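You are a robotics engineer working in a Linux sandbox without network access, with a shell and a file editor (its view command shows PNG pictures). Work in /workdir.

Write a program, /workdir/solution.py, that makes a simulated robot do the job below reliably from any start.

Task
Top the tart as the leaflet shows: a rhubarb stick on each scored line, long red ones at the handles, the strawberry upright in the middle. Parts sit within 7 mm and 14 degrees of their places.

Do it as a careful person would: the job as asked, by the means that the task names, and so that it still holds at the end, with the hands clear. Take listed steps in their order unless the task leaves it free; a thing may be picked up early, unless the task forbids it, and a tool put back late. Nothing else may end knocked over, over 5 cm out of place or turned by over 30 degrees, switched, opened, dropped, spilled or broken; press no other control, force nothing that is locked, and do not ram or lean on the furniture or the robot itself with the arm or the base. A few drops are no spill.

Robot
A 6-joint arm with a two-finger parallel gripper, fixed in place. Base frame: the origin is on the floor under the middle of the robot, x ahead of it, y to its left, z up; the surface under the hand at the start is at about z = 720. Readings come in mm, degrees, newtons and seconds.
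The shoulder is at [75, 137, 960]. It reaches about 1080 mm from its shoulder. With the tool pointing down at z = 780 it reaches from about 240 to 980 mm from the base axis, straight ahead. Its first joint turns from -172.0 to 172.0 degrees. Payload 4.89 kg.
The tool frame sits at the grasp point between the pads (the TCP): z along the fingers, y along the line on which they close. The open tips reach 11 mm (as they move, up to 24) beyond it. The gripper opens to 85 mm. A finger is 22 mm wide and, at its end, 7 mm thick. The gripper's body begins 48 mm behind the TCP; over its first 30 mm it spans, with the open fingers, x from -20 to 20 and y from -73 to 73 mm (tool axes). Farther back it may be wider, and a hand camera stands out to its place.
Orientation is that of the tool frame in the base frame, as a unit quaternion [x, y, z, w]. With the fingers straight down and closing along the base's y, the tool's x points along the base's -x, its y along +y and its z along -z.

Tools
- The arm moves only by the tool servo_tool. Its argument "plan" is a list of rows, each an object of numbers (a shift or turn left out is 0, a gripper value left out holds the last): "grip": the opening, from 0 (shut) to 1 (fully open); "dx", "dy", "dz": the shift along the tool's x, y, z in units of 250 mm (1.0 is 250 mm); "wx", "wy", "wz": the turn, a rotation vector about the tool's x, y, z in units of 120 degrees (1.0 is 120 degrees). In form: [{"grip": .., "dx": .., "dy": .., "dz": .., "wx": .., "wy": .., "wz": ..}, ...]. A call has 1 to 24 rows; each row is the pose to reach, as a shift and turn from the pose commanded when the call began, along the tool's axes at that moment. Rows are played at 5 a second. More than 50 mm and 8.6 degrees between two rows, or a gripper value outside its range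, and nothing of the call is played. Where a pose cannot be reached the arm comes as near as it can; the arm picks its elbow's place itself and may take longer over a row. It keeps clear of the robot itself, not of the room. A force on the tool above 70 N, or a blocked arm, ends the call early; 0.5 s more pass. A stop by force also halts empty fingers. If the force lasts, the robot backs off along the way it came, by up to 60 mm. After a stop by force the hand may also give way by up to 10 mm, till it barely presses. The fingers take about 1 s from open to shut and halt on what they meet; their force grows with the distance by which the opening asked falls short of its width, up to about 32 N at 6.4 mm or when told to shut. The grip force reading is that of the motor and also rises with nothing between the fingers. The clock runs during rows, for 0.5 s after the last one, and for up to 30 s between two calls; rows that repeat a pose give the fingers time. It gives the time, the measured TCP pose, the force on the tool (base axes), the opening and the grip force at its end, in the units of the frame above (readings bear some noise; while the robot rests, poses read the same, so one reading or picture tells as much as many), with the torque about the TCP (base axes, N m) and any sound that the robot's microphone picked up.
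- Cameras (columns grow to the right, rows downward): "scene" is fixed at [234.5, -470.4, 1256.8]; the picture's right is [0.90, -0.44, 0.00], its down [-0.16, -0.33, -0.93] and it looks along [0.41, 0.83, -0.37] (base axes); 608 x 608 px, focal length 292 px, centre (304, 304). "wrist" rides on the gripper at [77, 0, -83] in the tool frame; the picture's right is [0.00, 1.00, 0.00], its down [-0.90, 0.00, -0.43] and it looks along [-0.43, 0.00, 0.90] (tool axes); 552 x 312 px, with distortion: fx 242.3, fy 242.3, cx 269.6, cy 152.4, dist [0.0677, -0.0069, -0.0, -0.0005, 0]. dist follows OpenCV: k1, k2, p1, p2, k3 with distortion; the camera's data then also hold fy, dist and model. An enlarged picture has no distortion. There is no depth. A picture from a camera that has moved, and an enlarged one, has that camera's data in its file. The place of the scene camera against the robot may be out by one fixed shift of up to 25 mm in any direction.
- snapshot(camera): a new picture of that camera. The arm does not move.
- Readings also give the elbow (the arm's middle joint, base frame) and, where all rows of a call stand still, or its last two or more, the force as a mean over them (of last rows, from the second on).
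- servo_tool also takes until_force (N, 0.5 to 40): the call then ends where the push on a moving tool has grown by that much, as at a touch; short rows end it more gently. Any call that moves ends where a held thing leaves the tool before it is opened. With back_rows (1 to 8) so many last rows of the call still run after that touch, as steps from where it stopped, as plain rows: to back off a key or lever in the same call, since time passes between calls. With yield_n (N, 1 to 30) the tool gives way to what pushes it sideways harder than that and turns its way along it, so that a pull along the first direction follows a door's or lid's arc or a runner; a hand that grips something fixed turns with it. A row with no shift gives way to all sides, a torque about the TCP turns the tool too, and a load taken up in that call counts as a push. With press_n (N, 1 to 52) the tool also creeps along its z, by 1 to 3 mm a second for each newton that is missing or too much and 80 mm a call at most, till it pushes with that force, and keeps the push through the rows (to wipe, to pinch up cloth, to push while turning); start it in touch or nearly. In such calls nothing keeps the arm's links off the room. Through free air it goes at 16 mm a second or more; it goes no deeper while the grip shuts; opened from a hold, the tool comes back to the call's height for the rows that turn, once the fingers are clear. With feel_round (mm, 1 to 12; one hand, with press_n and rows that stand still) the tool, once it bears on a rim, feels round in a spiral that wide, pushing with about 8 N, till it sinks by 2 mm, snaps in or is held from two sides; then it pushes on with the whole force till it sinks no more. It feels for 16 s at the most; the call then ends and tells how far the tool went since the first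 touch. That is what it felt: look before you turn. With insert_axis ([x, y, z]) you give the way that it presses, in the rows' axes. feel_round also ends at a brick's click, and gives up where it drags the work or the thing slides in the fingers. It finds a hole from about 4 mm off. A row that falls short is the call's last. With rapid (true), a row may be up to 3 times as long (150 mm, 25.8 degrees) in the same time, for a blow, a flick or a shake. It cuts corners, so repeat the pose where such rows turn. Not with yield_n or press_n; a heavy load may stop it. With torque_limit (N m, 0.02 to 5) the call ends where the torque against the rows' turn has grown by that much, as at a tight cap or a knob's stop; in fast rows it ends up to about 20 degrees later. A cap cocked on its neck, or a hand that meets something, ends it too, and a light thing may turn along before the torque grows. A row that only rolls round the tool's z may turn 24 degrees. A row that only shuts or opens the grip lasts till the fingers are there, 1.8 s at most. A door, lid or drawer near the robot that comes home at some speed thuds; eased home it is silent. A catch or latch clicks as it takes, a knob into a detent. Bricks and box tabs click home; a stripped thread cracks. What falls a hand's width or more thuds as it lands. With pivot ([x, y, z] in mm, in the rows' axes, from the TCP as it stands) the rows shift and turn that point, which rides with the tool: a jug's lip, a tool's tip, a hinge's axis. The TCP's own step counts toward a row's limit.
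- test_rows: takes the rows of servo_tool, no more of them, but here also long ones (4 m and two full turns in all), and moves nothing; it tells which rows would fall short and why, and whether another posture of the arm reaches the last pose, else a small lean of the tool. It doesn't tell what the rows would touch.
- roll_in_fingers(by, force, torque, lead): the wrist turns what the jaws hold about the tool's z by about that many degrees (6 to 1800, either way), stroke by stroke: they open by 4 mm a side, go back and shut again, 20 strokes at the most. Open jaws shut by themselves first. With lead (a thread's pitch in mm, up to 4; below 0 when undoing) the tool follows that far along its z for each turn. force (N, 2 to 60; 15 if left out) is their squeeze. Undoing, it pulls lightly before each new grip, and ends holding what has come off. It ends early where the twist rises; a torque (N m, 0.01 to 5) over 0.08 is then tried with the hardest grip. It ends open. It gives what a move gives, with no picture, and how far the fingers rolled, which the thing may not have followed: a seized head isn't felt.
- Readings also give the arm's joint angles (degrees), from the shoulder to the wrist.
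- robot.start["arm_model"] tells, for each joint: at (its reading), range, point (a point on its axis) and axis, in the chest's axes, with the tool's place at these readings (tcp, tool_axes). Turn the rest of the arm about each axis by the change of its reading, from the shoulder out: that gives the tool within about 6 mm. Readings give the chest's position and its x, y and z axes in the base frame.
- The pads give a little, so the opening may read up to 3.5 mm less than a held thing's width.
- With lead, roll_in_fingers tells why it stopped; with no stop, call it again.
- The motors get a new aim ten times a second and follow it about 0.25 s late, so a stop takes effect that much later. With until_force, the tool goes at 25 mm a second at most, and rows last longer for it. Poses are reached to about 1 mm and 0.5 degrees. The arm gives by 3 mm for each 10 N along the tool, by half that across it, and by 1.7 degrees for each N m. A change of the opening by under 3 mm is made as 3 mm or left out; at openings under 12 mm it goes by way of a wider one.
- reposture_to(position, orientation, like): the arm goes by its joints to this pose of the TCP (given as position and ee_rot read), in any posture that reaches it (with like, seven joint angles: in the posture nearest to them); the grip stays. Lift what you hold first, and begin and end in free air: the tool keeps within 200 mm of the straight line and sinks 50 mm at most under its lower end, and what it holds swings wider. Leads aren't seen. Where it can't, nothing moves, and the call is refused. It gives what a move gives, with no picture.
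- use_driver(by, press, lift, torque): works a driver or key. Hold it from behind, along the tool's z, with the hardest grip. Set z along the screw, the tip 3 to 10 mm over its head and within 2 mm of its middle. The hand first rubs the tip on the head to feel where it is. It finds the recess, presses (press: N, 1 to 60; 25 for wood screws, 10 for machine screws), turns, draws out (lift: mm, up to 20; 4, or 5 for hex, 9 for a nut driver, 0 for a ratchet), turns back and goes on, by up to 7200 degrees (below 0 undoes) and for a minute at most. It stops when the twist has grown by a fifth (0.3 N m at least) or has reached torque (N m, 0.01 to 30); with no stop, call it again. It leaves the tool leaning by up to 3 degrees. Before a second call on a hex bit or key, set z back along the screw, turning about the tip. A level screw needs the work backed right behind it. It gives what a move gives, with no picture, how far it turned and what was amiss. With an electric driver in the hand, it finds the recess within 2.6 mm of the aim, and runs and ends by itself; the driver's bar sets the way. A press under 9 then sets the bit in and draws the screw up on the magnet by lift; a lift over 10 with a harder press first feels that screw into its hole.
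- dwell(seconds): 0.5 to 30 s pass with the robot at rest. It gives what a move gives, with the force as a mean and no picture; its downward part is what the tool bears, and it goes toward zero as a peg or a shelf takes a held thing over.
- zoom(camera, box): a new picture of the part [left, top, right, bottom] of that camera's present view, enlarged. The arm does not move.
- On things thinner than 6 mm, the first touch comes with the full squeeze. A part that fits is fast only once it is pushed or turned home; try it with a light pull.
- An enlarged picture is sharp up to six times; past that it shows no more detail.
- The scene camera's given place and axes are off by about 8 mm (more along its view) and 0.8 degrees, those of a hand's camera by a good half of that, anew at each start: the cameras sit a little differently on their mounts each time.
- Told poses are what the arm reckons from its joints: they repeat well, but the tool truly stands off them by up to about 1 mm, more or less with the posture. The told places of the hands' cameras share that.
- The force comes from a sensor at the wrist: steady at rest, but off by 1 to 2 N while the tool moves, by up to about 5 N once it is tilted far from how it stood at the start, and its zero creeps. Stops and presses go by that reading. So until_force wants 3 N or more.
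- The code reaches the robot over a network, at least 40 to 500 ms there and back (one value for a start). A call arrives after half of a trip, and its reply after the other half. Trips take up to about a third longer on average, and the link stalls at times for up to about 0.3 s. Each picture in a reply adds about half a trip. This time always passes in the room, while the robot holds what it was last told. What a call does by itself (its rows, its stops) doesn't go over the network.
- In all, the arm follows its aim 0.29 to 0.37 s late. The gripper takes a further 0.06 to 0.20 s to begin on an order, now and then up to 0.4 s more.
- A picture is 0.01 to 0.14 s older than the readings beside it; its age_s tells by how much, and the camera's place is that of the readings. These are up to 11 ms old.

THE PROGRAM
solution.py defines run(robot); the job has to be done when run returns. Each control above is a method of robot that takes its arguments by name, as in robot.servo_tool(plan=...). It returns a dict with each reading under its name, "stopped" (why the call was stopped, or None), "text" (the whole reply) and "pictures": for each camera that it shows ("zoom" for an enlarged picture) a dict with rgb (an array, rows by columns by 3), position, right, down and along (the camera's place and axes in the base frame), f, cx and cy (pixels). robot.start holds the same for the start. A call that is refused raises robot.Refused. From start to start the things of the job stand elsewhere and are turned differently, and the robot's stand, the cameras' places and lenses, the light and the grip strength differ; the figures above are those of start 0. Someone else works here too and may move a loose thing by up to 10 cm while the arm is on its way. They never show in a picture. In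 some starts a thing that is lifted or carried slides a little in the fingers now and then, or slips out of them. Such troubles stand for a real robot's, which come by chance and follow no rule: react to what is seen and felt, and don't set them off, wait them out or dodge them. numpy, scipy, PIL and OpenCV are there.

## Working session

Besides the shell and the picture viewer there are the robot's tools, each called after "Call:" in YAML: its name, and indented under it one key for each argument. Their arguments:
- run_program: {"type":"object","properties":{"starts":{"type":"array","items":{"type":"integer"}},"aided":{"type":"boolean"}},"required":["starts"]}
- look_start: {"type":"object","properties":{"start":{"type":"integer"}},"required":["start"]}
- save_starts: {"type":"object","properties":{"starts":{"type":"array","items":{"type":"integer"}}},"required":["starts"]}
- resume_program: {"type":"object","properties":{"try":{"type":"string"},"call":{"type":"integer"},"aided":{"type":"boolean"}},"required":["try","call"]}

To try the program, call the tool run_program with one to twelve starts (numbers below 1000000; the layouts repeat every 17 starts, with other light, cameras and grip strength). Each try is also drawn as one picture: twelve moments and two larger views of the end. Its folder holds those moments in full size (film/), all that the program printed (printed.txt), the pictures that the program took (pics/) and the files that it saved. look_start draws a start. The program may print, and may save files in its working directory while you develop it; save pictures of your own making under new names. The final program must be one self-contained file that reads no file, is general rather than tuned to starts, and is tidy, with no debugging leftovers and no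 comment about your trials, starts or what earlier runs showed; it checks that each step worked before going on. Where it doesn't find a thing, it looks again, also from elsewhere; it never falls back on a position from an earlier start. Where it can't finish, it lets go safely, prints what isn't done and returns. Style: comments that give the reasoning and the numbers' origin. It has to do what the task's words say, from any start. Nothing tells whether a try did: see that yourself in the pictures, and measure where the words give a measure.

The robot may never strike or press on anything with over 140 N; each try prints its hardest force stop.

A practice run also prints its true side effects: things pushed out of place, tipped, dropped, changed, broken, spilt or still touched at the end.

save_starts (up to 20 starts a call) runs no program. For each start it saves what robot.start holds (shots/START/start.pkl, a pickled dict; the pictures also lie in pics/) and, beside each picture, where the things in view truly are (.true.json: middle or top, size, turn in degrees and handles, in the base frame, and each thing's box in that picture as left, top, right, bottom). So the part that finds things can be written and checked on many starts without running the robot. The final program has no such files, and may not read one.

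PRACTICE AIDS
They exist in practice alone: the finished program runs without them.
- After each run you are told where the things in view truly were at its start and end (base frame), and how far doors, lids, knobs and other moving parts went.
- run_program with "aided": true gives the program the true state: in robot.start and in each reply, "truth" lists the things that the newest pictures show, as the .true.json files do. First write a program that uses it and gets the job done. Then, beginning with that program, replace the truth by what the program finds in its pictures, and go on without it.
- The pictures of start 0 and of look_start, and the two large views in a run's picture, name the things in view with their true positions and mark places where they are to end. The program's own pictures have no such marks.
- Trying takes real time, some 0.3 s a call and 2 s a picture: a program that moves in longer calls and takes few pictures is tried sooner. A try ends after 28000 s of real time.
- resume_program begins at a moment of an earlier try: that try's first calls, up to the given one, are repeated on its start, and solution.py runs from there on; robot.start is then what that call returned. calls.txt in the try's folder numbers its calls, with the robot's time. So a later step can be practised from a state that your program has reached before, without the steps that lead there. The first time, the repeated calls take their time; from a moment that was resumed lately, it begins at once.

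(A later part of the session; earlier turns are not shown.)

```bash
cd /workdir && cp solution.py tmp/sol_020.py && cat > solution.py <<'P'
def run(robot):
    def g(mm, n=2):
        return robot.servo_tool(plan=[{'grip': mm/85}]*n)
    for a in (27.8, 27.6, 27.4, 27.2, 27.0, 26.8, 26.6, 26.4, 26.2, 26.0):
        out = []; bad = False
        for k in range(10):
            g(a+3.3); r = g(a); out.append((r['opening'], r['grip_force']))
            if r['grip_force'] > 12 or r['stopped']: bad = True; break
            if k == 0:
                r = robot.dwell(seconds=4); out.append(('dw', r['opening'], r['grip_force']))
        print(a, ' '.join('/'.join(map(str, o)) for o in out))
        if bad:
            print(r['text'][:900])
            for k in range(3):
                r = robot.dwell(seconds=0.5); print(r['opening'], r['grip_force'])
            break
    g(40)
P
```

```text
(no output)
```

Call:
resume_program:
  try: "020_start2"
  call: 34
  aided: true

```text
start 2: the program ran to its end; ended at 317 s after 174 calls; force stops 0; side effects: tart berry broken; picture: runs/021_start2/film.png
truly, at the start (base frame, mm): long red rhubarb stick middle [453.0, 659.0, 736.0], turned -65.0 degrees; long green rhubarb stick middle [168.0, 533.0, 733.0], turned -70.0 degrees; long red rhubarb stick middle [525.0, 221.0, 732.0], turned -164.0 degrees; long green rhubarb stick middle [382.0, 682.0, 736.0], turned 40.0 degrees; long red rhubarb stick middle [382.0, 751.0, 736.0], turned -129.0 degrees; long green rhubarb stick middle [728.0, 184.0, 736.0], turned 43.0 degrees; long red rhubarb stick middle [688.0, 224.0, 736.0], turned 40.0 degrees; long green rhubarb stick middle [263.0, 648.0, 736.0], turned 98.0 degrees; long red rhubarb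 stick middle [661.0, 117.0, 736.0], turned 53.0 degrees; long green rhubarb stick middle [621.0, 157.0, 736.0], turned 42.0 degrees; long red rhubarb stick middle [336.0, 602.0, 736.0], turned 149.0 degrees; long green rhubarb stick middle [736.0, 298.0, 736.0], turned -150.0 degrees; short pink rhubarb stick middle [287.0, 458.0, 736.0], turned -137.0 degrees; short pink rhubarb stick middle [278.0, 577.0, 736.0], turned -36.0 degrees; short pink rhubarb stick middle [255.0, 540.0, 736.0], turned 44.0 degrees; strawberry middle [388.0, 346.0, 735.0], turned -176.0 degrees
truly, at the end (base frame, mm): long green rhubarb stick middle [168.0, 533.0, 733.0], turned -70.0 degrees; long red rhubarb stick middle [525.0, 221.0, 732.0], turned -164.0 degrees; long green rhubarb stick middle [728.0, 184.0, 736.0], turned 43.0 degrees; long red rhubarb stick middle [688.0, 224.0, 736.0], turned 40.0 degrees; long green rhubarb stick middle [263.0, 648.0, 736.0], turned 98.0 degrees; long red rhubarb stick middle [661.0, 117.0, 736.0], turned 53.0 degrees; long green rhubarb stick middle [621.0, 157.0, 736.0], turned 42.0 degrees; long red rhubarb stick middle [336.0, 602.0, 736.0], turned 149.0 degrees; long green rhubarb stick middle [736.0, 298.0, 736.0], turned -150.0 degrees; short pink rhubarb stick middle [287.0, 458.0, 736.0], turned -137.0 degrees; strawberry middle [389.0, 345.0, 735.0], turned 180.0 degrees; tart dish middle [530.0, 445.0, 736.0], turned -45.0 degrees; pastry board middle [322.0, 615.0, 724.0], turned -42.0 degrees; pastry board middle [692.0, 228.0, 724.0], turned -45.0 degrees
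27.8 28.1/0.0 dw/28.1/0.1 28.1/0.0 28.1/0.0 28.1/0.2 28.1/0.1 28.1/0.0 28.1/0.1 28.1/0.2 28.1/0.1 28.1/0.1
27.6 28.1/0.1 dw/28.1/0.1 28.1/0.0 28.1/0.1 28.1/0.1 28.1/0.0 28.1/0.0 28.1/0.1 28.1/0.1 28.1/0.1 28.1/0.1
27.4 27.7/0.8 dw/27.7/1.0 27.7/0.9 27.7/0.2 27.7/0.3 27.7/0.1 27.7/0.0 27.7/0.0 27.7/0.1 27.7/0.1 28.1/0.0
27.2 27.4/1.1 dw/27.4/1.3 27.7/0.6 27.7/0.9 27.7/0.0 27.7/0.0 27.7/0.1 27.7/0.1 27.7/0.1 27.7/0.1 27.7/0.1
27.0 27.4/0.9 dw/27.4/1.4 27.7/0.9 27.7/0.6 27.4/1.8 27.4/1.0 27.7/0.7 27.7/0.3 27.4/1.4 27.4/0.8 27.7/0.6
26.8 27.4/1.6 dw/27.4/1.5 27.4/1.0 27.7/1.5 27.4/1.7 27.4/1.6 27.7/1.0 27.0/2.0 27.4/1.3 27.7/0.8 27.0/1.9
26.6 27.4/1.0 dw/27.4/0.9 27.7/0.1 27.0/1.3 27.4/0.5 27.4/0.5 27.0/1.4 27.4/0.9 27.4/1.3 27.0/1.8 27.4/1.6
26.4 27.0/2.3 dw/27.0/2.0 27.0/1.6 27.4/0.6 27.0/2.2 27.4/1.3 27.4/0.3 27.0/1.5 27.4/1.0 27.4/0.9 27.0/1.7
26.2 28.5/0.0
clock: 311.7
position: [388.2, 344.5, 749.4]
ee_rot: [-0.499, 0.866, 0.001, 0.0]
force: [-0.3, -0.2, 0.1]
mean force: [-0.13, -0.34, 0.85]
moment: [0.02, -0.02, 0.02]
opening: 28.5
grip_force: 0.0
joint angles: [29.9, 25.6, 0.0, 128.2, 153.8, 89.9, -29.9]
elbow: [216.0, 98.0, 1343.0]
joints allow a turn about the tool's z of: [200.0, -140.0]
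chest position: [0.1, -0.1, 960.1]
chest axes: [[1.0, 0.0, 0.0], [0.0, 1.0, 0.0], [0.0, 0.0, 1.0]]
stopped in row 2: the held thing left the tool; the commanded pose is now the measured one
25.5 0.1
25.5 0.3
25.5 0.0
```

```bash
cd /workdir && cat > solution.py <<'P'
def run(robot):
    def g(mm, n=2):
        return robot.servo_tool(plan=[{'grip': mm/85}]*n)
    for a in (24.8, 25.2, 25.6, 26.0):
        out = []; bad = False
        for k in range(10):
            g(31); r = g(a); out.append((r['opening'], r['grip_force']))
            if r['grip_force'] > 12 or r['stopped']: bad = True; break
            if k == 0:
                r = robot.dwell(seconds=4); out.append(('dw', r['opening'], r['grip_force']))
        print(a, ' '.join('/'.join(map(str, o)) for o in out))
        if bad:
            for k in range(3):
                r = robot.dwell(seconds=0.5); print(r['opening'], r['grip_force'])
            break
    g(40)
P
```

```text
(no output)
```

Call:
resume_program:
  try: "020_start2"
  call: 34
  aided: true

```text
start 2: the program ran to its end; ended at 79 s after 6 calls; force stops 0; side effects: tart berry broken; picture: runs/022_start2/film.png
truly, at the start (base frame, mm): long red rhubarb stick middle [453.0, 659.0, 736.0], turned -65.0 degrees; long green rhubarb stick middle [168.0, 533.0, 733.0], turned -70.0 degrees; long red rhubarb stick middle [525.0, 221.0, 732.0], turned -164.0 degrees; long green rhubarb stick middle [382.0, 682.0, 736.0], turned 40.0 degrees; long red rhubarb stick middle [382.0, 751.0, 736.0], turned -129.0 degrees; long green rhubarb stick middle [728.0, 184.0, 736.0], turned 43.0 degrees; long red rhubarb stick middle [688.0, 224.0, 736.0], turned 40.0 degrees; long green rhubarb stick middle [263.0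, 648.0, 736.0], turned 98.0 degrees; long red rhubarb stick middle [661.0, 117.0, 736.0], turned 53.0 degrees; long green rhubarb stick middle [621.0, 157.0, 736.0], turned 42.0 degrees; long red rhubarb stick middle [336.0, 602.0, 736.0], turned 149.0 degrees; long green rhubarb stick middle [736.0, 298.0, 736.0], turned -150.0 degrees; short pink rhubarb stick middle [287.0, 458.0, 736.0], turned -137.0 degrees; short pink rhubarb stick middle [278.0, 577.0, 736.0], turned -36.0 degrees; short pink rhubarb stick middle [255.0, 540.0, 736.0], turned 44.0 degrees; strawberry middle [388.0, 346.0, 735.0], turned -176.0 degrees
truly, at the end (base frame, mm): long green rhubarb stick middle [168.0, 533.0, 733.0], turned -70.0 degrees; long red rhubarb stick middle [525.0, 221.0, 732.0], turned -164.0 degrees; long green rhubarb stick middle [728.0, 184.0, 736.0], turned 43.0 degrees; long red rhubarb stick middle [688.0, 224.0, 736.0], turned 40.0 degrees; long green rhubarb stick middle [263.0, 648.0, 736.0], turned 98.0 degrees; long red rhubarb stick middle [661.0, 117.0, 736.0], turned 53.0 degrees; long green rhubarb stick middle [621.0, 157.0, 736.0], turned 42.0 degrees; long red rhubarb stick middle [336.0, 602.0, 736.0], turned 149.0 degrees; long green rhubarb stick middle [736.0, 298.0, 736.0], turned -150.0 degrees; short pink rhubarb stick middle [287.0, 458.0, 736.0], turned -137.0 degrees; strawberry middle [389.0, 345.0, 735.0], turned -176.0 degrees; tart dish middle [530.0, 445.0, 736.0], turned -45.0 degrees; pastry board middle [322.0, 615.0, 724.0], turned -42.0 degrees; pastry board middle [692.0, 228.0, 724.0], turned -45.0 degrees
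24.8 27.0/1.3
24.7 0.2
24.7 0.1
24.7 0.1
```

```bash
cd /workdir && grep -c "lost at" runs/0{10,11,20}*/log.txt; grep -h "left the tool" runs/0{10,11,20}*/log.txt | cut -c1-150; sed -n '/slot red 300 try 1/,$p' runs/020_start0/log.txt | grep -v "  check" | cut -c1-185 | head -120
```

```text
runs/010_start4/log.txt:0
runs/011_start0/log.txt:0
runs/011_start11/log.txt:0
runs/011_start13/log.txt:0
runs/011_start15/log.txt:7
runs/011_start3/log.txt:0
runs/011_start4/log.txt:0
runs/020_start0/log.txt:0
runs/020_start1/log.txt:1
runs/020_start11/log.txt:0
runs/020_start13/log.txt:0
runs/020_start15/log.txt:1
runs/020_start2/log.txt:0
[624s c293 v113]   stopped: stopped in row 5: the held thing left the tool; the commanded pose is now the measured one [378.5, 886.8, 800.4]
[87s c37 v16]   stopped: stopped in row 1: the held thing left the tool; the commanded pose is now the measured one [388.2, 365.6, 750.0]
[69s c36 v16]   stopped: stopped in row 2: the held thing left the tool; the commanded pose is now the measured one [420.1, 317.2, 750.3]
[77s c38 v16]   stopped: stopped in row 2: the held thing left the tool; the commanded pose is now the measured one [384.4, 441.1, 749.7]
[158s c86 v35]   stopped: stopped in row 2: the held thing left the tool; the commanded pose is now the measured one [524.8, 527.5, 768.2]
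[164s c90 v35]   stopped: stopped in row 2: the held thing left the tool; the commanded pose is now the measured one [524.9, 527.4, 768.3]
[169s c92 v35]   stopped: stopped in row 2: the held thing left the tool; the commanded pose is now the measured one [524.8, 527.4, 768.4]
[191s c104 v38]   stopped: stopped in row 2: the held thing left the tool; the commanded pose is now the measured one [522.4, 539.5, 772.3]
[74s c43 v19]   stopped: stopped in row 3: the held thing left the tool; the commanded pose is now the measured one [373.0, -347.4, 762.1]
[512s c261 v80]   stopped: stopped in row 7: the held thing left the tool; the commanded pose is now the measured one [600.6, -371.8, 826.9]
[75s c38 v16]   stopped: stopped in row 2: the held thing left the tool; the commanded pose is now the measured one [388.3, 343.8, 750.0]
[396s c204 v66] slot red 300 try 1 part red [613.8  44.1 728.3] 0.86
[400s c206 v67]   fit red 1 0.86 [614.2  46.1 728.2] y143 p0 r-177 | TRUE d[ 0.8 -0.1 -0.2] dyaw -0 tilt 177 cert 2.2 cover [0.98]
[406s c208 v68]   fit red 2 0.85 [614.1  45.8 728.2] y143 p0 r-177 | TRUE d[ 0.9  0.2 -0.2] dyaw 0 tilt 177 cert 10.6 cover [0.98, 0.99]
[406s c208 v68]   plan stage 20.2 w 50 62 lean 40 in hand [ 0.  -0.  22.9] goal [493.3 251.6 729.3] y150 p0 r-102
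[413s c210 v68]   gripped 48.8 14.0 width 50.0 [-0.5, -0.7, 1.8]
[418s c213 v69]   in hand 0.49 [-2.5 -0.   0.1] [-0.  0. -0.] | TRUE d[-0.4 -0.4  1.3] dyaw -0 tilt 102
[423s c214 v69]   touch [-0.2 -0.1 -0.2]
[426s c216 v69] slot red 300 try 2 part red [493.3 251.6 729.3] 0.93
[428s c218 v70]   fit red 1 0.44 [492.6 252.2 730.8] y-30 p0 r-21 | TRUE d[-0.6 -2.2 -1.8] dyaw -0 tilt 102 cert 3.0 cover [0.74]
[434s c220 v71]   fit red 2 0.78 [490.8 250.1 729.3] y150 p-0 r-102 | TRUE d[ 1.2 -0.1 -0.3] dyaw 0 tilt 102 cert 0.8 cover [0.9, 0.89]
[439s c222 v72]   fit red 3 0.75 [491.2 250.  729.3] y150 p-0 r-102 | TRUE d[ 0.8 -0.  -0.3] dyaw 0 tilt 102 cert 6.6 cover [0.9, 0.89, 0.92]
[442s c224 v73]   fit red 4 0.8 [491.3 249.9 729.3] y150 p-0 r-102 | TRUE d[ 0.7  0.1 -0.3] dyaw 0 tilt 102 cert 14.5 cover [0.9, 0.89, 0.92, 0.99]
[442s c224 v73]   plan stage 16.0 w 50 62 lean 0 in hand [ 0.   0.  15.1] goal [493.3 251.6 729.3] y150 p0 r-102
[449s c226 v73]   gripped 48.8 14.2 width 50.0 [-0.4, -0.6, 1.0]
[451s c229 v74]   in hand 0.67 [-0.9 -0.   0.1] [-0.  0. -0.] | TRUE d[ 0.3 -0.4  1. ] dyaw 0 tilt 103
[456s c230 v74]   touch [-0.   0.2  0.2]
[459s c232 v74] slot red 300 try 3 part red [493.3 251.6 729.3] 0.76
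[461s c234 v75]   fit red 1 0.42 [493.4 252.  728.2] y149 p-0 r-0 | TRUE d[-0.4 -1.   0.8] dyaw 1 tilt 102 cert 2.3 cover [0.83]
[465s c236 v76]   fit red 2 0.67 [491.8 251.  729.3] y150 p-0 r-102 | TRUE d[ 1.2 -0.  -0.3] dyaw 0 tilt 102 cert 2.0 cover [0.91, 0.84]
[472s c238 v77]   fit red 3 0.76 [491.9 251.1 729.3] y150 p-0 r-102 | TRUE d[ 1.1 -0.1 -0.3] dyaw 0 tilt 102 cert 8.5 cover [0.91, 0.84, 0.97]
[475s c240 v78]   fit red 4 0.81 [492.  251.1 729.3] y150 p-0 r-102 | TRUE d[ 1.  -0.1 -0.3] dyaw 0 tilt 102 cert 17.2 cover [0.91, 0.84, 0.97, 0.99]
[475s c240 v78]   plan stage 16.0 w 50 62 lean 0 in hand [ 0.   0.  15.1] goal [493.3 251.6 729.3] y150 p0 r-102
[482s c242 v78]   gripped 48.8 14.0 width 50.0 [-0.8, -0.9, 0.7]
[484s c245 v79]   in hand 0.75 [-0.5  0.1 -0. ] [ 0.  0. -0.] | TRUE d[-0.2  0.7  0.5] dyaw -0 tilt 102
[489s c246 v79]   touch [0.3 0.1 0. ]
[492s c248 v79] slot red 300 try 4 part red [493.3 251.6 729.3] 0.76
[494s c250 v80]   fit red 1 0.41 [493.8 252.7 728.2] y149 p-0 r-0 | TRUE d[-0.8 -0.7  0.8] dyaw 1 tilt 102 cert 2.2 cover [0.83]
[498s c252 v81]   fit red 2 0.35 [493.5 252.1 728.2] y150 p-0 r-0 | TRUE d[-0.5 -0.1  0.8] dyaw 0 tilt 102 cert 1.6 cover [0.82, 0.78]
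[502s c254 v82] slot red 300 try 5 part red [492.5 251.5 728.3] 0.83
[507s c256 v83]   fit red 1 0.68 [492.4 250.9 728.2] y-29 p0 r0 | TRUE d[0.6 1.1 0.8] dyaw -1 tilt 102 cert 4.2 cover [0.99]
[510s c258 v84]   fit red 2 0.69 [492.5 251.6 729.3] y150 p-0 r-102 | TRUE d[ 0.5  0.4 -0.3] dyaw -0 tilt 102 cert 2.0 cover [0.98, 0.8]
[512s c260 v85]   fit red 3 0.74 [492.6 251.7 729.3] y150 p-0 r-102 | TRUE d[ 0.4  0.3 -0.3] dyaw -0 tilt 102 cert 16.4 cover [0.97, 0.79, 0.94]
[517s c262 v86]   fit red 4 0.79 [492.7 251.6 729.3] y150 p-0 r-102 | TRUE d[ 0.3  0.4 -0.3] dyaw -0 tilt 102 cert 17.0 cover [0.98, 0.8, 0.94, 0.99]
[517s c262 v86]   plan stage 16.0 w 50 62 lean 0 in hand [ 0.  -0.  15.1] goal [493.3 251.6 729.3] y150 p0 r-102
[524s c264 v86]   gripped 48.8 15.2 width 50.0 [-0.8, -1.5, 0.4]
[526s c267 v87]   in hand 0.61 [-2.5 -0.3  0.2] [ 0.  0. -0.] | TRUE d[ 0.2 -0.1  0.1] dyaw -0 tilt 102
[531s c268 v87]   touch [-0.4 -0.4  0. ]
[534s c270 v87] slot red 300 try 6 part red [493.3 251.6 729.3] 0.82
[537s c272 v88]   fit red 1 0.67 [493.6 254.8 728.2] y-30 p-0 r0 | TRUE d[ 1.4 -0.8  0.8] dyaw -0 tilt 102 cert 0.5 cover [0.91]
[541s c274 v89]   fit red 2 0.67 [493.7 254.3 729.3] y150 p-0 r-102 | TRUE d[ 1.3 -0.3 -0.3] dyaw -0 tilt 102 cert 6.4 cover [0.91, 0.78]
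[546s c276 v90]   fit red 3 0.76 [493.7 254.4 729.3] y150 p-0 r-102 | TRUE d[ 1.3 -0.4 -0.3] dyaw -0 tilt 102 cert 20.2 cover [0.91, 0.78, 0.99]
[546s c276 v90]   plan stage 16.0 w 50 62 lean 0 in hand [ 0.   0.  15.1] goal [493.3 251.6 729.3] y150 p0 r-102
[553s c278 v90]   gripped 48.8 14.8 width 50.0 [-0.7, -0.6, 0.5]
[555s c281 v91]   in hand 0.69 [-0.4 -0.1  0.1] [-0.  0. -0.] | TRUE d[-0.2  0.2  1.5] dyaw 0 tilt 101
[560s c282 v91]   touch [0.1 0.1 0.5]
[563s c284 v91] slot red 300 try 7 part red [493.3 251.6 729.3] 0.77
[566s c286 v92]   fit red 1 0.41 [493.3 252.6 728.2] y149 p-0 r-0 | TRUE d[-0.3 -1.6  0.8] dyaw 1 tilt 102 cert 1.9 cover [0.83]
[570s c288 v93]   fit red 2 0.63 [491.9 251.6 729.3] y150 p-0 r-102 | TRUE d[ 1.1 -0.6 -0.3] dyaw 0 tilt 102 cert 2.6 cover [0.91, 0.83]
[577s c290 v94]   fit red 3 0.72 [492.2 251.6 729.3] y150 p0 r-102 | TRUE d[ 0.8 -0.6 -0.3] dyaw 0 tilt 102 cert 6.6 cover [0.91, 0.83, 0.97]
[580s c292 v95]   fit red 4 0.77 [492.3 251.6 729.3] y150 p0 r-102 | TRUE d[ 0.7 -0.6 -0.3] dyaw 0 tilt 102 cert 15.0 cover [0.91, 0.83, 0.97, 0.99]
[580s c292 v95]   plan stage 16.0 w 50 62 lean 0 in hand [-0.  -0.  15.1] goal [493.3 251.6 729.3] y150 p0 r-102
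[587s c294 v95]   gripped 48.8 13.7 width 50.0 [-0.6, -0.7, 0.4]
[590s c297 v96]   in hand 0.7 [-0.8  0.1 -0. ] [ 0.  0. -0.] | TRUE d[-0.7  0.5  0.9] dyaw 0 tilt 102
[594s c298 v96]   touch [-0.7 -0.2  0.1]
[597s c300 v96] slot red 300 try 8 part red [493.3 251.6 729.3] 0.77
[600s c302 v97]   fit red 1 0.41 [493.  252.2 728.2] y149 p-0 r-0 | TRUE d[-0.  -1.2  0.8] dyaw 1 tilt 102 cert 2.5 cover [0.82]
[604s c304 v98]   fit red 2 0.66 [491.4 251.2 729.3] y150 p-0 r-102 | TRUE d[ 1.6 -0.2 -0.3] dyaw 0 tilt 102 cert 3.9 cover [0.91, 0.83]
[610s c306 v99]   fit red 3 0.7 [491.6 251.2 729.3] y150 p0 r-102 | TRUE d[ 1.4 -0.2 -0.3] dyaw 0 tilt 102 cert 3.7 cover [0.91, 0.83, 0.95]
[614s c308 v100]   fit red 4 0.73 [491.6 251.1 729.3] y150 p0 r-102 | TRUE d[ 1.4 -0.1 -0.3] dyaw 0 tilt 102 cert 14.4 cover [0.91, 0.83, 0.95, 0.96]
[620s c310 v101]   fit red 5 0.78 [491.7 251.1 729.3] y150 p0 r-102 | TRUE d[ 1.3 -0.1 -0.3] dyaw 0 tilt 102 cert 24.2 cover [0.91, 0.83, 0.95, 0.96, 0.99]
[620s c310 v101]   plan stage 16.0 w 50 62 lean 0 in hand [ 0.   0.  15.1] goal [493.3 251.6 729.3] y150 p0 r-102
[627s c312 v101]   gripped 48.8 14.4 width 50.0 [-1.1, -1.6, 0.2]
[629s c315 v102]   in hand 0.71 [-0.6 -0.   0.1] [-0.  0. -0.] | TRUE d[-0.1  0.3  0.1] dyaw -0 tilt 99
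[634s c316 v102]   touch [0.5 0.2 0. ]
[637s c318 v102] slot red 300 try 9 part red [493.3 251.6 729.3] 0.76
[639s c320 v103]   fit red 1 0.43 [493.7 253.7 730.8] y-30 p0 r-21 | TRUE d[-0.7 -2.7 -1.8] dyaw -0 tilt 102 cert 3.3 cover [0.74]
[645s c322 v104]   fit red 2 0.55 [492.5 250.7 728.2] y-29 p0 r0 | TRUE d[0.5 0.3 0.8] dyaw -1 tilt 102 cert 0.5 cover [0.8, 0.91]
[650s c324 v105]   fit red 3 0.81 [492.1 251.3 729.3] y150 p-0 r-102 | TRUE d[ 0.9 -0.3 -0.3] dyaw -0 tilt 102 cert 6.0 cover [0.91, 0.9, 0.92]
[653s c326 v106]   fit red 4 0.84 [492.2 251.2 729.3] y150 p-0 r-102 | TRUE d[ 0.8 -0.2 -0.3] dyaw -0 tilt 102 cert 17.8 cover [0.91, 0.89, 0.92, 0.99]
[653s c326 v106]   plan stage 16.0 w 50 62 lean 0 in hand [ 0.   0.  15.1] goal [493.3 251.6 729.3] y150 p0 r-102
[660s c328 v106]   gripped 48.8 14.1 width 50.0 [-0.7, -1.2, 0.6]
[662s c331 v107]   in hand 0.72 [-0.6 -0.1  0. ] [-0.  0. -0.] | TRUE d[ 0.2 -0.6  0.5] dyaw -0 tilt 102
[667s c332 v107]   touch [-0.1  0.  -0. ]
[670s c334 v107] slot red 300 try 10 part red [493.3 251.6 729.3] 0.75
[672s c336 v108]   fit red 1 0.4 [493.6 252.3 728.2] y149 p-0 r-0 | TRUE d[-0.6 -1.3  0.8] dyaw 1 tilt 102 cert 1.9 cover [0.83]
[676s c338 v109]   fit red 2 0.37 [492.8 251.3 728.2] y150 p-0 r-0 | TRUE d[ 0.2 -0.3  0.8] dyaw -0 tilt 102 cert 0.8 cover [0.83, 0.78]
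[680s c340 v110] slot green 30 try 1 part green [495.1 737.1 728.3] 0.88
[685s c342 v111]   fit green 1 0.94 [495.5 735.8 728.2] y134 p0 r0 | TRUE d[ 0.5 -0.8 -0.2] dyaw 0 tilt 0 cert 3.6 cover [0.98]
[688s c344 v112]   fit green 2 0.88 [495.3 735.8 728.3] y134 p0 r-0 | TRUE d[ 0.7 -0.8 -0.3] dyaw -0 tilt 0 cert 15.2 cover [0.98, 0.97]
[688s c344 v112]   plan final 0.5 w 19 31 lean 0 in hand [ 0.   0.  20.6] goal [449.6 467.1 750.2] y165 p0 r0
[695s c346 v112]   gripped 17.9 17.1 width 18.6 [-1.1, -1.1, 3.0]
[699s c349 v113]   in hand 0.66 [-1.3  0.  -0.1] [ 0.  -0.3 -0. ] | TRUE d[-1.2 -0.2  0.4] dyaw 0 tilt 1
[704s c350 v113]   touch [ 0.6 -1.1  0.2]
[706s c353 v114] slot green 90 try 1 part green [638.2 160.  736.3] 0.8
[713s c355 v115]   fit green 1 0.58 [636.5 159.  736.2] y-142 p0 r0 | TRUE d[ 0.5  0.  -0.2] dyaw 1 tilt 0 cert 10.0 cover [0.89]
[716s c357 v116]   fit green 2 0.74 [636.2 159.1 736.2] y-141 p-0 r0 | TRUE d[ 0.8 -0.1 -0.2] dyaw -0 tilt 0 cert 24.5 cover [0.89, 0.87]
[716s c357 v116]   plan final 0.5 w 19 31 lean 0 in hand [ 0.   0.  20.6] goal [470.9 387.4 750.2] y-135 p0 r0
[722s c359 v116]   gripped 17.9 17.8 width 18.6 [-0.9, -1.0, 0.4]
[726s c362 v117]   in hand 0.65 [-0.8  0.1  0. ] [ 0. -0. -0.] | TRUE d[-1.7 -0.4  0.3] dyaw 0 tilt 0
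[731s c363 v117]   touch [-0.1  0.5 -0.7]
[734s c366 v118] slot green 150 try 1 part green [736.9 172.8 736.3] 0.85
[738s c368 v119]   fit green 1 0.9 [737.2 173.1 736.2] y78 p0 r-0 | TRUE d[-0.2 -0.1 -0.2] dyaw 0 tilt 0 cert 6.1 cover [0.96]
[742s c370 v120]   fit green 2 0.88 [737.  173.3 736.2] y78 p0 r-0 | TRUE d[ 0.  -0.3 -0.2] dyaw -0 tilt 0 cert 9.5 cover [0.96, 0.98]
[742s c370 v120]   plan stage 11.7 w 50 62 lean 30 in hand [ 0.   0.  22.9] goal [371.3 601.6 736.2] y90 p0 r0
[747s c371 v120]   blocked on the way down [-0.3  1.2  2.5] [-0.6, -0.5, -0.5]
[753s c374 v121] slot green 150 try 2 part green [792.4 284.2 736.3] 0.75
[761s c377 v122]   fit green 1 0.85 [792.  282.8 736.2] y-22 p-0 r-0 | TRUE d[ 1.   0.2 -0.2] dyaw -0 tilt 0 cert 10.6 cover [0.88]
[766s c379 v123]   fit green 2 0.83 [792.1 282.9 736.2] y-22 p-0 r-0 | TRUE d[ 0.9  0.1 -0.2] dyaw -0 tilt 0 cert 26.1 cover [0.88, 0.86]
[766s c379 v123]   plan final 1.7 w 19 31 lean 0 in hand [-0.   0.  20.6] goal [550.5 365.9 750.2] y-75 p0 r0
[773s c381 v123]   gripped 17.9 19.6 width 18.6 [-0.4, -1.5, 0.6]
[775s c382 v123]   cramped 9
[781s c385 v124]   in hand 0.62 [-0.9 -0.1 -0. ] [-0.  0. -0.] | TRUE d[-1.4  0.2  0.4] dyaw -0 tilt 0
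[786s c386 v124]   touch [ 0.  -1.3 -0.4]
[789s c389 v125] slot green 210 try 1 part green [207.3 619.  728.3] 0.82
[800s c392 v126]   fit green 1 0.82 [209.  614.6 736.2] y162 p0 r0 | TRUE d[ 1.  -0.6 -0.2] dyaw 0 tilt 0 cert 10.0 cover [0.94]
[804s c394 v127]   fit green 2 0.81 [209.  614.6 736.3] y162 p0 r-0 | TRUE d[ 1.  -0.6 -0.3] dyaw 0 tilt 0 cert 22.6 cover [0.94, 0.91]
[804s c394 v127]   plan final 1.1 w 19 31 lean 10 in hand [-0.   0.  20.6] goal [608.9 424.1 750.2] y165 p0 r0
[810s c396 v127]   gripped 17.9 17.6 width 18.6 [-0.4, -2.0, 0.9]
[816s c399 v128]   in hand 0.44 [ 0.2  0.1 -0.1] [-0.  -0.4 -0. ] | TRUE d[ 0.4  0.5 -0.6] dyaw -0 tilt 1
[821s c400 v128]   touch [ 0.1 -0.2 -0.5]
[824s c403 v129] slot green 270 try 1 part green [236.  679.3 728.3] 0.81
[828s c405 v130]   fit green 1 0.62 [241.5 673.8 736.2] y-21 p0 r-0 | TRUE d[-3.5  1.2 -2.2] dyaw -1 tilt 14 cert 16.1 cover [0.88]
[833s c407 v131]   fit green 2 0.51 [237.8 675.2 734.6] y-22 p12 r-6 | TRUE d[ 0.2 -0.2 -0.6] dyaw 0 tilt 14 cert 30.5 cover [0.94, 0.85]
[833s c407 v131]   plan stage 11.3 w 19 31 lean 31 in hand [ 8.   0.  18.4] goal [371.3 601.6 736.2] y0 p0 r0
[840s c409 v131]   gripped 17.9 17.5 width 18.6 [-0.2, -2.7, 1.2]
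[844s c412 v132]   in hand 0.19 [ 0.7 -0.   0. ] [-0.  0. -0.] | TRUE d[0.2 0.1 0.9] dyaw 0 tilt 1
[848s c413 v132]   touch [1.1 1.  0.4]
[851s c415 v132] slot green 270 try 2 part green [371.3 601.6 736.2] 0.84
[854s c417 v133]   fit green 1 0.9 [370.8 602.5 736.2] y-0 p0 r0 | TRUE d[ 1.2 -0.5 -0.2] dyaw 0 tilt 0 cert 18.3 cover [0.95]
[856s c419 v134]   fit green 2 0.78 [370.9 602.2 736.3] y-0 p-0 r0 | TRUE d[ 1.1 -0.2 -0.3] dyaw 0 tilt 0 cert 34.9 cover [0.95, 0.89]
```

```bash
cd /workdir && grep -n -E "check green 90|inspect|slot green 90|search|in place" runs/020_start0/log.txt | cut -c1-185 | head -40; echo; grep -n -E "check green 90|slot green 90|search|in place" runs/020_start1/log.txt | cut -c1-185 | head -40;  echo; sed -n '/slot green 330 try 1/,$p' runs/020_start15/log.txt | grep -v "  check" | cut -c1-185 | head -50
```

```text
193:[706s c353 v114] slot green 90 try 1 part green [638.2 160.  736.3] 0.8
200:[734s c366 v118]   check green 90 0.88 off [0.9 0.3] | TRUE d[ 0.6 -0.1 -0.2] dyaw 0 tilt 0 cert 12.2
255:[938s c455 v143] inspect
269:[942s c460 v147]   check green 90 0.7 off [1.2 0. ] | TRUE d[ 1.3  0.4 -0.2] dyaw 0 tilt 0 cert 5.7
283:[981s c478 v154] search red
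303:[1112s c526 v172] search red
314:[1226s c558 v185] inspect
328:[1228s c563 v189]   check green 90 0.71 off [1.3 0. ] | TRUE d[ 1.1 -0.1 -0.2] dyaw 0 tilt 0 cert 8.6
340:[1256s c577 v194] search red
374:[1469s c648 v218] inspect
388:[1472s c653 v222]   check green 90 0.76 off [ 1.8 12. ] | TRUE d[ 0.5  0.  -1.9] dyaw 0 tilt 0 cert 8.9

60:[204s c113 v41] search strawberry
68:[289s c137 v53]   in place already
182:[684s c323 v108] slot green 90 try 1 part green [631.8 224.2 728.2] 0.87
190:[714s c338 v113]   check green 90 0.93 off [1.1 0.3] | TRUE d[-0.1 -0.6 -0.1] dyaw 0 tilt 0 cert 13.6
247:[877s c411 v136]   check green 90 0.78 off [0.9 0. ] | TRUE d[-0.2 -0.3 -0.1] dyaw -0 tilt 0 cert 4.7
269:[892s c421 v143]   check green 90 0.72 off [ 1.7 12. ] | TRUE d[-1.  -0.7 -1.8] dyaw -0 tilt 0 cert 5.4
284:[931s c438 v149]   in place already
285:[931s c438 v149] slot green 90 try 2 part green [510.4 320.6 728.1] 0.78
292:[956s c451 v153]   check green 90 0.95 off [0.8 0.2] | TRUE d[ 0.4 -0.9 -0.1] dyaw 0 tilt 0 cert 13.5
308:[958s c456 v157]   check green 90 0.8 off [1.  0.1] | TRUE d[ 0.  -0.8 -0.1] dyaw -0 tilt 0 cert 8.7
316:[971s c461 v160]   in place already
332:[973s c466 v164]   check green 90 0.79 off [ 2.2 12. ] | TRUE d[-0.4 -0.7 -1.8] dyaw -0 tilt 0 cert 6.0

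[680s c345 v108] slot green 330 try 1 part green [ 791.  -169.1  728.4] 0.84
[683s c347 v109]   fit green 1 0.85 [ 789.5 -170.3  729.5] y135 p0 r-156 | TRUE d[ 0.5  0.3 -2.5] dyaw 0 tilt 156 cert 3.1 cover [0.95]
[689s c348 v109]   cramped 12
[692s c350 v110]   fit green 2 0.65 [ 790.6 -169.3  726.8] y135 p0 r-156 | TRUE d[-0.6 -0.7  0.2] dyaw 0 tilt 156 cert 13.4 cover [0.98, 0.51]
[692s c350 v110]   cramped 12
[700s c353 v111] slot green 330 try 2 part green [ 791.8 -170.1  728.4] 0.84
[703s c355 v112]   fit green 1 0.84 [ 789.6 -170.6  729.5] y135 p0 r-156 | TRUE d[ 0.4  0.6 -2.5] dyaw 0 tilt 156 cert 3.1 cover [0.95]
[709s c356 v112]   cramped 12
[712s c358 v113]   fit green 2 0.64 [ 790.4 -169.5  727.1] y135 p1 r-156 | TRUE d[-0.4 -0.5 -0.1] dyaw -0 tilt 156 cert 5.4 cover [0.97, 0.49]
[712s c358 v113]   cramped 12
[720s c361 v114] search green
[774s c375 v121] slot green 330 try 4 part green [ 791.2 -168.8  728.4] 0.85
[787s c377 v122]   fit green 1 0.84 [ 789.5 -170.2  729.5] y135 p0 r-156 | TRUE d[ 0.5  0.2 -2.5] dyaw 0 tilt 156 cert 2.4 cover [0.96]
[792s c378 v122]   cramped 12
[795s c380 v123]   fit green 2 0.68 [ 790.4 -169.3  727.3] y135 p0 r-156 | TRUE d[-0.4 -0.7 -0.3] dyaw -0 tilt 156 cert 6.0 cover [0.97, 0.51]
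[795s c380 v123]   cramped 12
[803s c383 v124] slot green 330 try 5 part green [ 791.3 -169.1  728.4] 0.83
[806s c385 v125]   fit green 1 0.84 [ 789.7 -171.   729.5] y135 p0 r-156 | TRUE d[ 0.3  1.  -2.5] dyaw 0 tilt 156 cert 1.7 cover [0.95]
[811s c386 v125]   cramped 12
[814s c388 v126]   fit green 2 0.61 [ 790.4 -169.9  727.2] y136 p1 r-156 | TRUE d[-0.4 -0.1 -0.2] dyaw -1 tilt 156 cert 10.6 cover [0.96, 0.54]
[814s c388 v126]   cramped 12
[822s c391 v127] search green
[896s c405 v134] slot green 330 try 7 part green [ 791.8 -169.6  728.4] 0.86
[913s c407 v135]   fit green 1 0.84 [ 789.4 -170.6  729.5] y135 p0 r-156 | TRUE d[ 0.6  0.6 -2.5] dyaw 0 tilt 156 cert 2.5 cover [0.94]
[918s c408 v135]   cramped 12
[921s c410 v136]   fit green 2 0.66 [ 790.  -169.7  727.7] y135 p1 r-156 | TRUE d[ 0.  -0.3 -0.7] dyaw -0 tilt 156 cert 6.9 cover [0.97, 0.53]
[921s c410 v136]   cramped 12
[929s c413 v137] slot green 330 try 8 part green [ 791.9 -169.9  728.4] 0.84
[932s c415 v138]   fit green 1 0.84 [ 789.3 -170.4  729.5] y135 p0 r-156 | TRUE d[ 0.7  0.4 -2.5] dyaw 0 tilt 156 cert 3.8 cover [0.95]
[938s c416 v138]   cramped 12
[941s c418 v139]   fit green 2 0.67 [ 790.2 -169.5  727.1] y135 p1 r-156 | TRUE d[-0.2 -0.5 -0.1] dyaw -0 tilt 156 cert 5.4 cover [0.97, 0.55]
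[941s c418 v139]   cramped 12
[948s c421 v140] search green
[1046s c435 v147] slot green 330 try 10 part green [ 792.6 -171.1  728.4] 0.84
[1063s c437 v148]   fit green 1 0.84 [ 789.7 -170.5  729.5] y135 p0 r-156 | TRUE d[ 0.3  0.5 -2.5] dyaw 0 tilt 156 cert 3.1 cover [0.96]
[1068s c438 v148]   cramped 12
[1071s c440 v149]   fit green 2 0.62 [ 790.7 -169.4  726.8] y135 p0 r-156 | TRUE d[-0.7 -0.6  0.2] dyaw 0 tilt 156 cert 8.8 cover [0.98, 0.52]
[1071s c440 v149]   cramped 12
[1078s c443 v150] inspect
[1090s c452 v157] slot green 330 try 5 part green [ 791.4 -170.2  728.4] 0.84
[1098s c454 v158]   fit green 1 0.83 [ 789.5 -170.7  729.5] y135 p-0 r-156 | TRUE d[ 0.5  0.7 -2.5] dyaw -0 tilt 156 cert 4.0 cover [0.96]
[1103s c455 v158]   cramped 12
[1106s c457 v159]   fit green 2 0.64 [ 789.9 -169.7  727.7] y136 p1 r-156 | TRUE d[ 0.1 -0.3 -0.7] dyaw -1 tilt 156 cert 5.9 cover [0.98, 0.49]
[1106s c457 v159]   cramped 12
[1114s c460 v160] slot green 330 try 7 part green [ 791.5 -169.7  728.4] 0.84
[1117s c462 v161]   fit green 1 0.85 [ 790.  -170.3  729.5] y135 p0 r-156 | TRUE d[-0.   0.3 -2.5] dyaw 0 tilt 156 cert 2.8 cover [0.97]
[1123s c463 v161]   cramped 12
[1126s c465 v162]   fit green 2 0.6 [ 791.1 -169.2  726.7] y135 p0 r-156 | TRUE d[-1.1 -0.8  0.3] dyaw 0 tilt 156 cert 11.6 cover [0.97, 0.52]
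[1126s c465 v162]   cramped 12
[1134s c468 v163] slot green 330 try 8 part green [ 791.8 -170.1  728.4] 0.85
```

```bash
cd /workdir && grep -n -B6 -A40 "512s c261" runs/020_start15/log.txt | cut -c1-185 | grep -v "check pink"; grep -n -B3 -A3 "624s c293" runs/011_start15/log.txt | cut -c1-185; grep -h "lost at" runs/011_start15/log.txt
```

```text
137-[494s c253 v78]   check red 300 0.8 off [0.2 0.6] | TRUE d[-0.2 -0.5 -0.4] dyaw -0 tilt 0 cert 9.2
138-[494s c253 v78] slot green 30 try 1 part green [ 764.6 -355.   736.4] 0.83
139-[498s c255 v79]   fit green 1 0.86 [ 764.1 -354.8  736.4] y22 p0 r-0 | TRUE d[-0.1 -0.2 -0.4] dyaw 0 tilt 0 cert 2.0 cover [0.92]
140-[502s c257 v80]   fit green 2 0.85 [ 764.1 -354.7  736.4] y22 p0 r-0 | TRUE d[-0.1 -0.3 -0.4] dyaw 0 tilt 0 cert 7.4 cover [0.92, 0.9]
141-[502s c257 v80]   plan final 0.5 w 19 31 lean 0 in hand [ 0.   0.  20.6] goal [ 537.8 -379.4  750.4] y75 p0 r0
142-[508s c259 v80]   gripped 18.0 12.3 width 18.6 [0.4, -0.3, -0.3]
143:[512s c261 v80]   stopped: stopped in row 7: the held thing left the tool; the commanded pose is now the measured one [600.6, -371.8, 826.9]
144:[512s c261 v80]   travel stopped [ 600.6 -371.8  826.9] [0.9, 0.0, -0.3]
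145:[512s c261 v80]   lost at [ 600.6 -371.8  826.9] 13.2
146:[512s c261 v80] inspect
150-[516s c264 v82]   check red 240 0.7 off [2.4 0.3] | TRUE d[ 0.1  0.1 -0.4] dyaw 0 tilt 0 cert 13.0
151-[516s c264 v82]   check red 300 0.72 off [0.6 0.5] | TRUE d[-0.3 -0.  -0.4] dyaw -0 tilt 0 cert 0.8
152-[516s c265 v83]   check red 180 0.75 off [1.4 0.2] | TRUE d[-0.8 -0.3 -0.4] dyaw 0 tilt 0 cert 6.0
154-[516s c265 v83]   check strawberry 0 0.64 off [1.7 0. ]  cert inf
156-[516s c266 v84]   check red 60 0.81 off [0.8 0.3] | TRUE d[-0.4  0.1 -0.4] dyaw -0 tilt 0 cert 8.3
157-[516s c266 v84]   check red 120 0.66 off [1.6 0.1] | TRUE d[-1.2  0.1 -0.4] dyaw -0 tilt 0 cert 7.8
159-[516s c267 v85]   check red 0 0.84 off [1.2 0.4] | TRUE d[-0.6 -0.  -0.4] dyaw -0 tilt 0 cert 11.5
160-[516s c267 v85] slot green 30 try 2 part green [ 655.  -371.9  728.4] 0.79
161-[526s c269 v86]   fit green 1 0.59 [ 651.4 -375.9  736.4] y54 p0 r0 | TRUE d[-1.4  1.9 -3.4] dyaw -5 tilt 11 cert 8.1 cover [0.87]
162-[530s c271 v87]   fit green 2 0.75 [ 650.7 -373.   732. ] y49 p9 r-0 | TRUE d[-0.7 -1.   1. ] dyaw -0 tilt 11 cert 20.2 cover [0.89, 0.84]
163-[530s c271 v87]   plan final 2.6 w 19 31 lean 9 in hand [-8.   0.  20.6] goal [ 537.8 -379.4  750.4] y75 p0 r0
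164-[537s c273 v87]   gripped 18.4 12.9 width 18.6 [1.1, 0.3, -0.3]
165-[538s c274 v87]   cramped 9
166-[542s c277 v88]   in hand 0.76 [-0.4  0.   0.2] [0.  0.4 0. ] | TRUE d[-0.6 -0.5 -0.5] dyaw -0 tilt 2
167-[547s c278 v88]   touch [-0.3 -0.5 -0.3]
168-[550s c281 v89]   check green 30 0.89 off [0.2 0.2] | TRUE d[-0.8 -0.8 -0.4] dyaw 0 tilt 0 cert 13.8
169-[550s c281 v89] slot green 90 try 1 part green [ 361.3 -684.7  736.4] 0.85
170-[554s c283 v90]   fit green 1 0.82 [ 362.5 -684.3  736.4] y-46 p-0 r-0 | TRUE d[-0.5  0.3 -0.4] dyaw 0 tilt 0 cert 11.1 cover [0.93]
171-[556s c285 v91]   fit green 2 0.78 [ 362.3 -684.1  736.4] y-46 p0 r-0 | TRUE d[-0.3  0.1 -0.4] dyaw -0 tilt 0 cert 23.5 cover [0.94, 0.87]
172-[556s c285 v91]   plan final 0.6 w 19 31 lean 0 in hand [-8.   0.  18.4] goal [ 458.  -400.6  750.4] y-45 p0 r0
173-[563s c287 v91]   gripped 18.0 13.1 width 18.6 [0.1, -0.1, -0.4]
174-[567s c290 v92]   in hand 0.7 [-0.1  0.1  0.1] [ 0.   0.2 -0. ] | TRUE d[-1.4 -0.1  0.9] dyaw 0 tilt 0
175-[572s c291 v92]   touch [0.1 0.7 0.6]
176-[575s c294 v93]   check green 90 0.87 off [0.8 0.1] | TRUE d[ 0.4 -0.9 -0.4] dyaw 0 tilt 0 cert 15.1
177-[575s c294 v93] slot green 150 try 1 part green [ 254.  -656.8  736.4] 0.8
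178-[580s c296 v94]   fit green 1 0.83 [ 254.5 -657.   736.4] y-47 p-0 r-0 | TRUE d[ 0.5  0.  -0.4] dyaw 0 tilt 0 cert 8.5 cover [0.89]
179-[583s c298 v95]   fit green 2 0.82 [ 254.8 -657.   736.4] y-47 p-0 r-0 | TRUE d[ 0.2 -0.  -0.4] dyaw 0 tilt 0 cert 12.8 cover [0.89, 0.95]
180-[583s c298 v95]   plan stage 9.6 w 50 62 lean 10 in hand [-4.   0.  17.9] goal [ 322.3 -423.1  728.4] y-60 p0 r0
181-[590s c300 v95]   gripped 48.8 12.1 width 50.0 [0.0, -0.2, 2.3]
182-[594s c303 v96]   in hand 0.54 [-1.8  0.   0.2] [0. 0. 0.] | TRUE d[ 0.8 -0.2  0. ] dyaw -0 tilt 0
183-[599s c304 v96]   touch [-0.5 -0.   0.3]
184-[602s c306 v96] slot green 150 try 2 part green [ 322.3 -423.1  728.4] 0.83
185-[606s c308 v97]   fit green 1 0.91 [ 324.3 -421.   728.4] y-60 p-0 r-0 | TRUE d[-0.3 -1.  -0.4] dyaw 0 tilt 0 cert 9.9 cover [0.93]
186-[608s c310 v98]   fit green 2 0.72 [ 323.7 -421.6  728.4] y-60 p0 r-0 | TRUE d[ 0.3 -0.4 -0.4] dyaw 0 tilt 0 cert 27.5 cover [0.91, 0.9]
[912s c432 v125]   lost at [ 310.7 -455.7  796.6] 58.0
[988s c466 v133]   lost at [ 309.9 -455.1  796.5] 58.0
[1065s c501 v141]   lost at [ 310.4 -454.4  796.7] 58.0
[1605s c729 v201]   lost at [ 310.3 -454.6  796.9] 58.4
[1742s c788 v215]   lost at [ 310.1 -455.7  796.3] 58.0
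[1829s c831 v230]   lost at [ 310.1 -455.1  796.6] 58.0
[2097s c943 v257]   lost at [ 310.5 -455.4  796.4] 58.0
```

```bash
cd /workdir && for s in 0 11 13 15 1 2; do echo "== $s"; grep -E "blocked|no route|no way|no plan|travel stopped|put aside|gone or|stopped:|text:" runs/020_start$s/log.txt | cut -c1-150 | head -14; grep -c "plan stage" runs/020_start$s/log.txt; done; grep -h "in hand 0" runs/020_*/log.txt | grep TRUE | sed -E 's/.*in hand ([0-9.]+) \[ *([-0-9.]+) .*TRUE d\[ *([-0-9.]+) .*/\1 \2 \3/' | awk '{if ($2>2||$2<-2||$3>2||$3<-2) print}' | tr '\n' ';'
```

```text
== 0
[69s c36 v16]   stopped: stopped in row 2: the held thing left the tool; the commanded pose is now the measured one [420.1, 317.2, 750.3]
[747s c371 v120]   blocked on the way down [-0.3  1.2  2.5] [-0.6, -0.5, -0.5]
19
== 11
[370s c180 v59]   blocked on the way down [ 0.4 -0.5  5.2] [-0.2, -0.7, 1.8]
6
== 13
[782s c331 v104]   no route to [725.6 503.1 792.8]
[782s c331 v104]   no way there
[782s c331 v104]   no route to [725.6 503.1 792.8]
[782s c331 v104]   no way there
[782s c331 v104]   no route to [725.6 503.1 792.8]
[782s c331 v104]   no way there
[782s c331 v104]   no route to [725.6 503.1 792.8]
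[782s c331 v104]   no way there
[782s c331 v104]   no route to [725.6 503.1 792.8]
[782s c331 v104]   no way there
[782s c331 v104]   no route to [725.6 503.1 792.8]
[782s c331 v104]   no way there
9
== 15
[74s c43 v19]   stopped: stopped in row 3: the held thing left the tool; the commanded pose is now the measured one [373.0, -347.4, 762.1]
[512s c261 v80]   stopped: stopped in row 7: the held thing left the tool; the commanded pose is now the measured one [600.6, -371.8, 826.9]
[512s c261 v80]   travel stopped [ 600.6 -371.8  826.9] [0.9, 0.0, -0.3]
3
== 1
[77s c38 v16]   stopped: stopped in row 2: the held thing left the tool; the commanded pose is now the measured one [384.4, 441.1, 749.7]
[111s c59 v23]   no plan
[129s c71 v29]   no plan
[158s c86 v35]   stopped: stopped in row 2: the held thing left the tool; the commanded pose is now the measured one [524.8, 527.5, 768.2]
[164s c90 v35]   stopped: stopped in row 2: the held thing left the tool; the commanded pose is now the measured one [524.9, 527.4, 768.3]
[169s c92 v35]   stopped: stopped in row 2: the held thing left the tool; the commanded pose is now the measured one [524.8, 527.4, 768.4]
[191s c104 v38]   stopped: stopped in row 2: the held thing left the tool; the commanded pose is now the measured one [522.4, 539.5, 772.3]
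2
== 2
[75s c38 v16]   stopped: stopped in row 2: the held thing left the tool; the commanded pose is now the measured one [388.3, 343.8, 750.0]
2
[226s c119 v40]   in hand 0.59 [-0.2  0.  -0. ] [ 0.  -0.2 -0. ] | TRUE ?;[251s c132 v44]   in hand 0.42 [ 0.5 -0.1 -0. ] [-0.  -0.1  0. ] | TRUE ?;0.26 -1.8 -2.4;0.49 -2.5 -0.4;0.61 -2.5 0.2;0.65 -2.5 1.1;0.57 -3.8 -0.4;[430s c202 v72]   in hand 0.63 [2.5 0.  0. ] [ 0.  0. -0.] | TRUE ?;[459s c215 v76]   in hand 0.66 [-0.5  0.   0.1] [ 0.   0.3 -0. ] | TRUE ?;0.66 2.2 1.5;0.68 3. 2.4;0.71 -2.1 -0.9;0.58 -0.5 -2.1;0.61 -3.6 -0.3;[184s c92 v33]   in hand 0.53 [2.2 0.1 0.1] [ 0.  0. -0.] | TRUE ?;[264s c130 v44]   in hand 0.53 [ 2.2 -0.1 -0. ] [ 0.  -0.1  0. ] | TRUE ?;0.8 -2.2 -1.6;0.52 3.5 -0.7;[380s c160 v52]   in hand 0.59 [-0.1 -0.  -0. ] [ 0.  -0.1 -0. ] | TRUE ?;[408s c173 v56]   in hand 0.62 [ 0.1 -0.1  0. ] [0.  0.1 0. ] | TRUE ?;0.59 -1.6 -2.6;0.51 -2.9 0.1;0.49 -2.7 0.;0.6 -2.7 0.1;0.49 -5.3 -0.7;0.48 -3. 0.4;[124s c76 v27]   in hand 0.64 [ 0.2 -0.1 -0. ] [-0.  -0.2 -0. ] | TRUE ?;[266s c145 v47]   in hand 0.63 [0.9 0.1 0.1] [ 0.   0.2 -0. ] | TRUE ?;0.64 3.2 2.9;0.46 -3.4 -0.1;0.34 -2.5 -0.5;[282s c141 v43]   in hand 0.63 [ 0.4  0.1 -0.1] [ 0.  -0.3 -0. ] | TRUE ?;[308s c154 v47]   in hand 0.42 [ 0.4 -0.1  0. ] [-0. -0.  0.] | TRUE ?;0.65 -1.1 -2.4;0.66 -1.8 -3.2;0.39 -3.4 0.1;
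```

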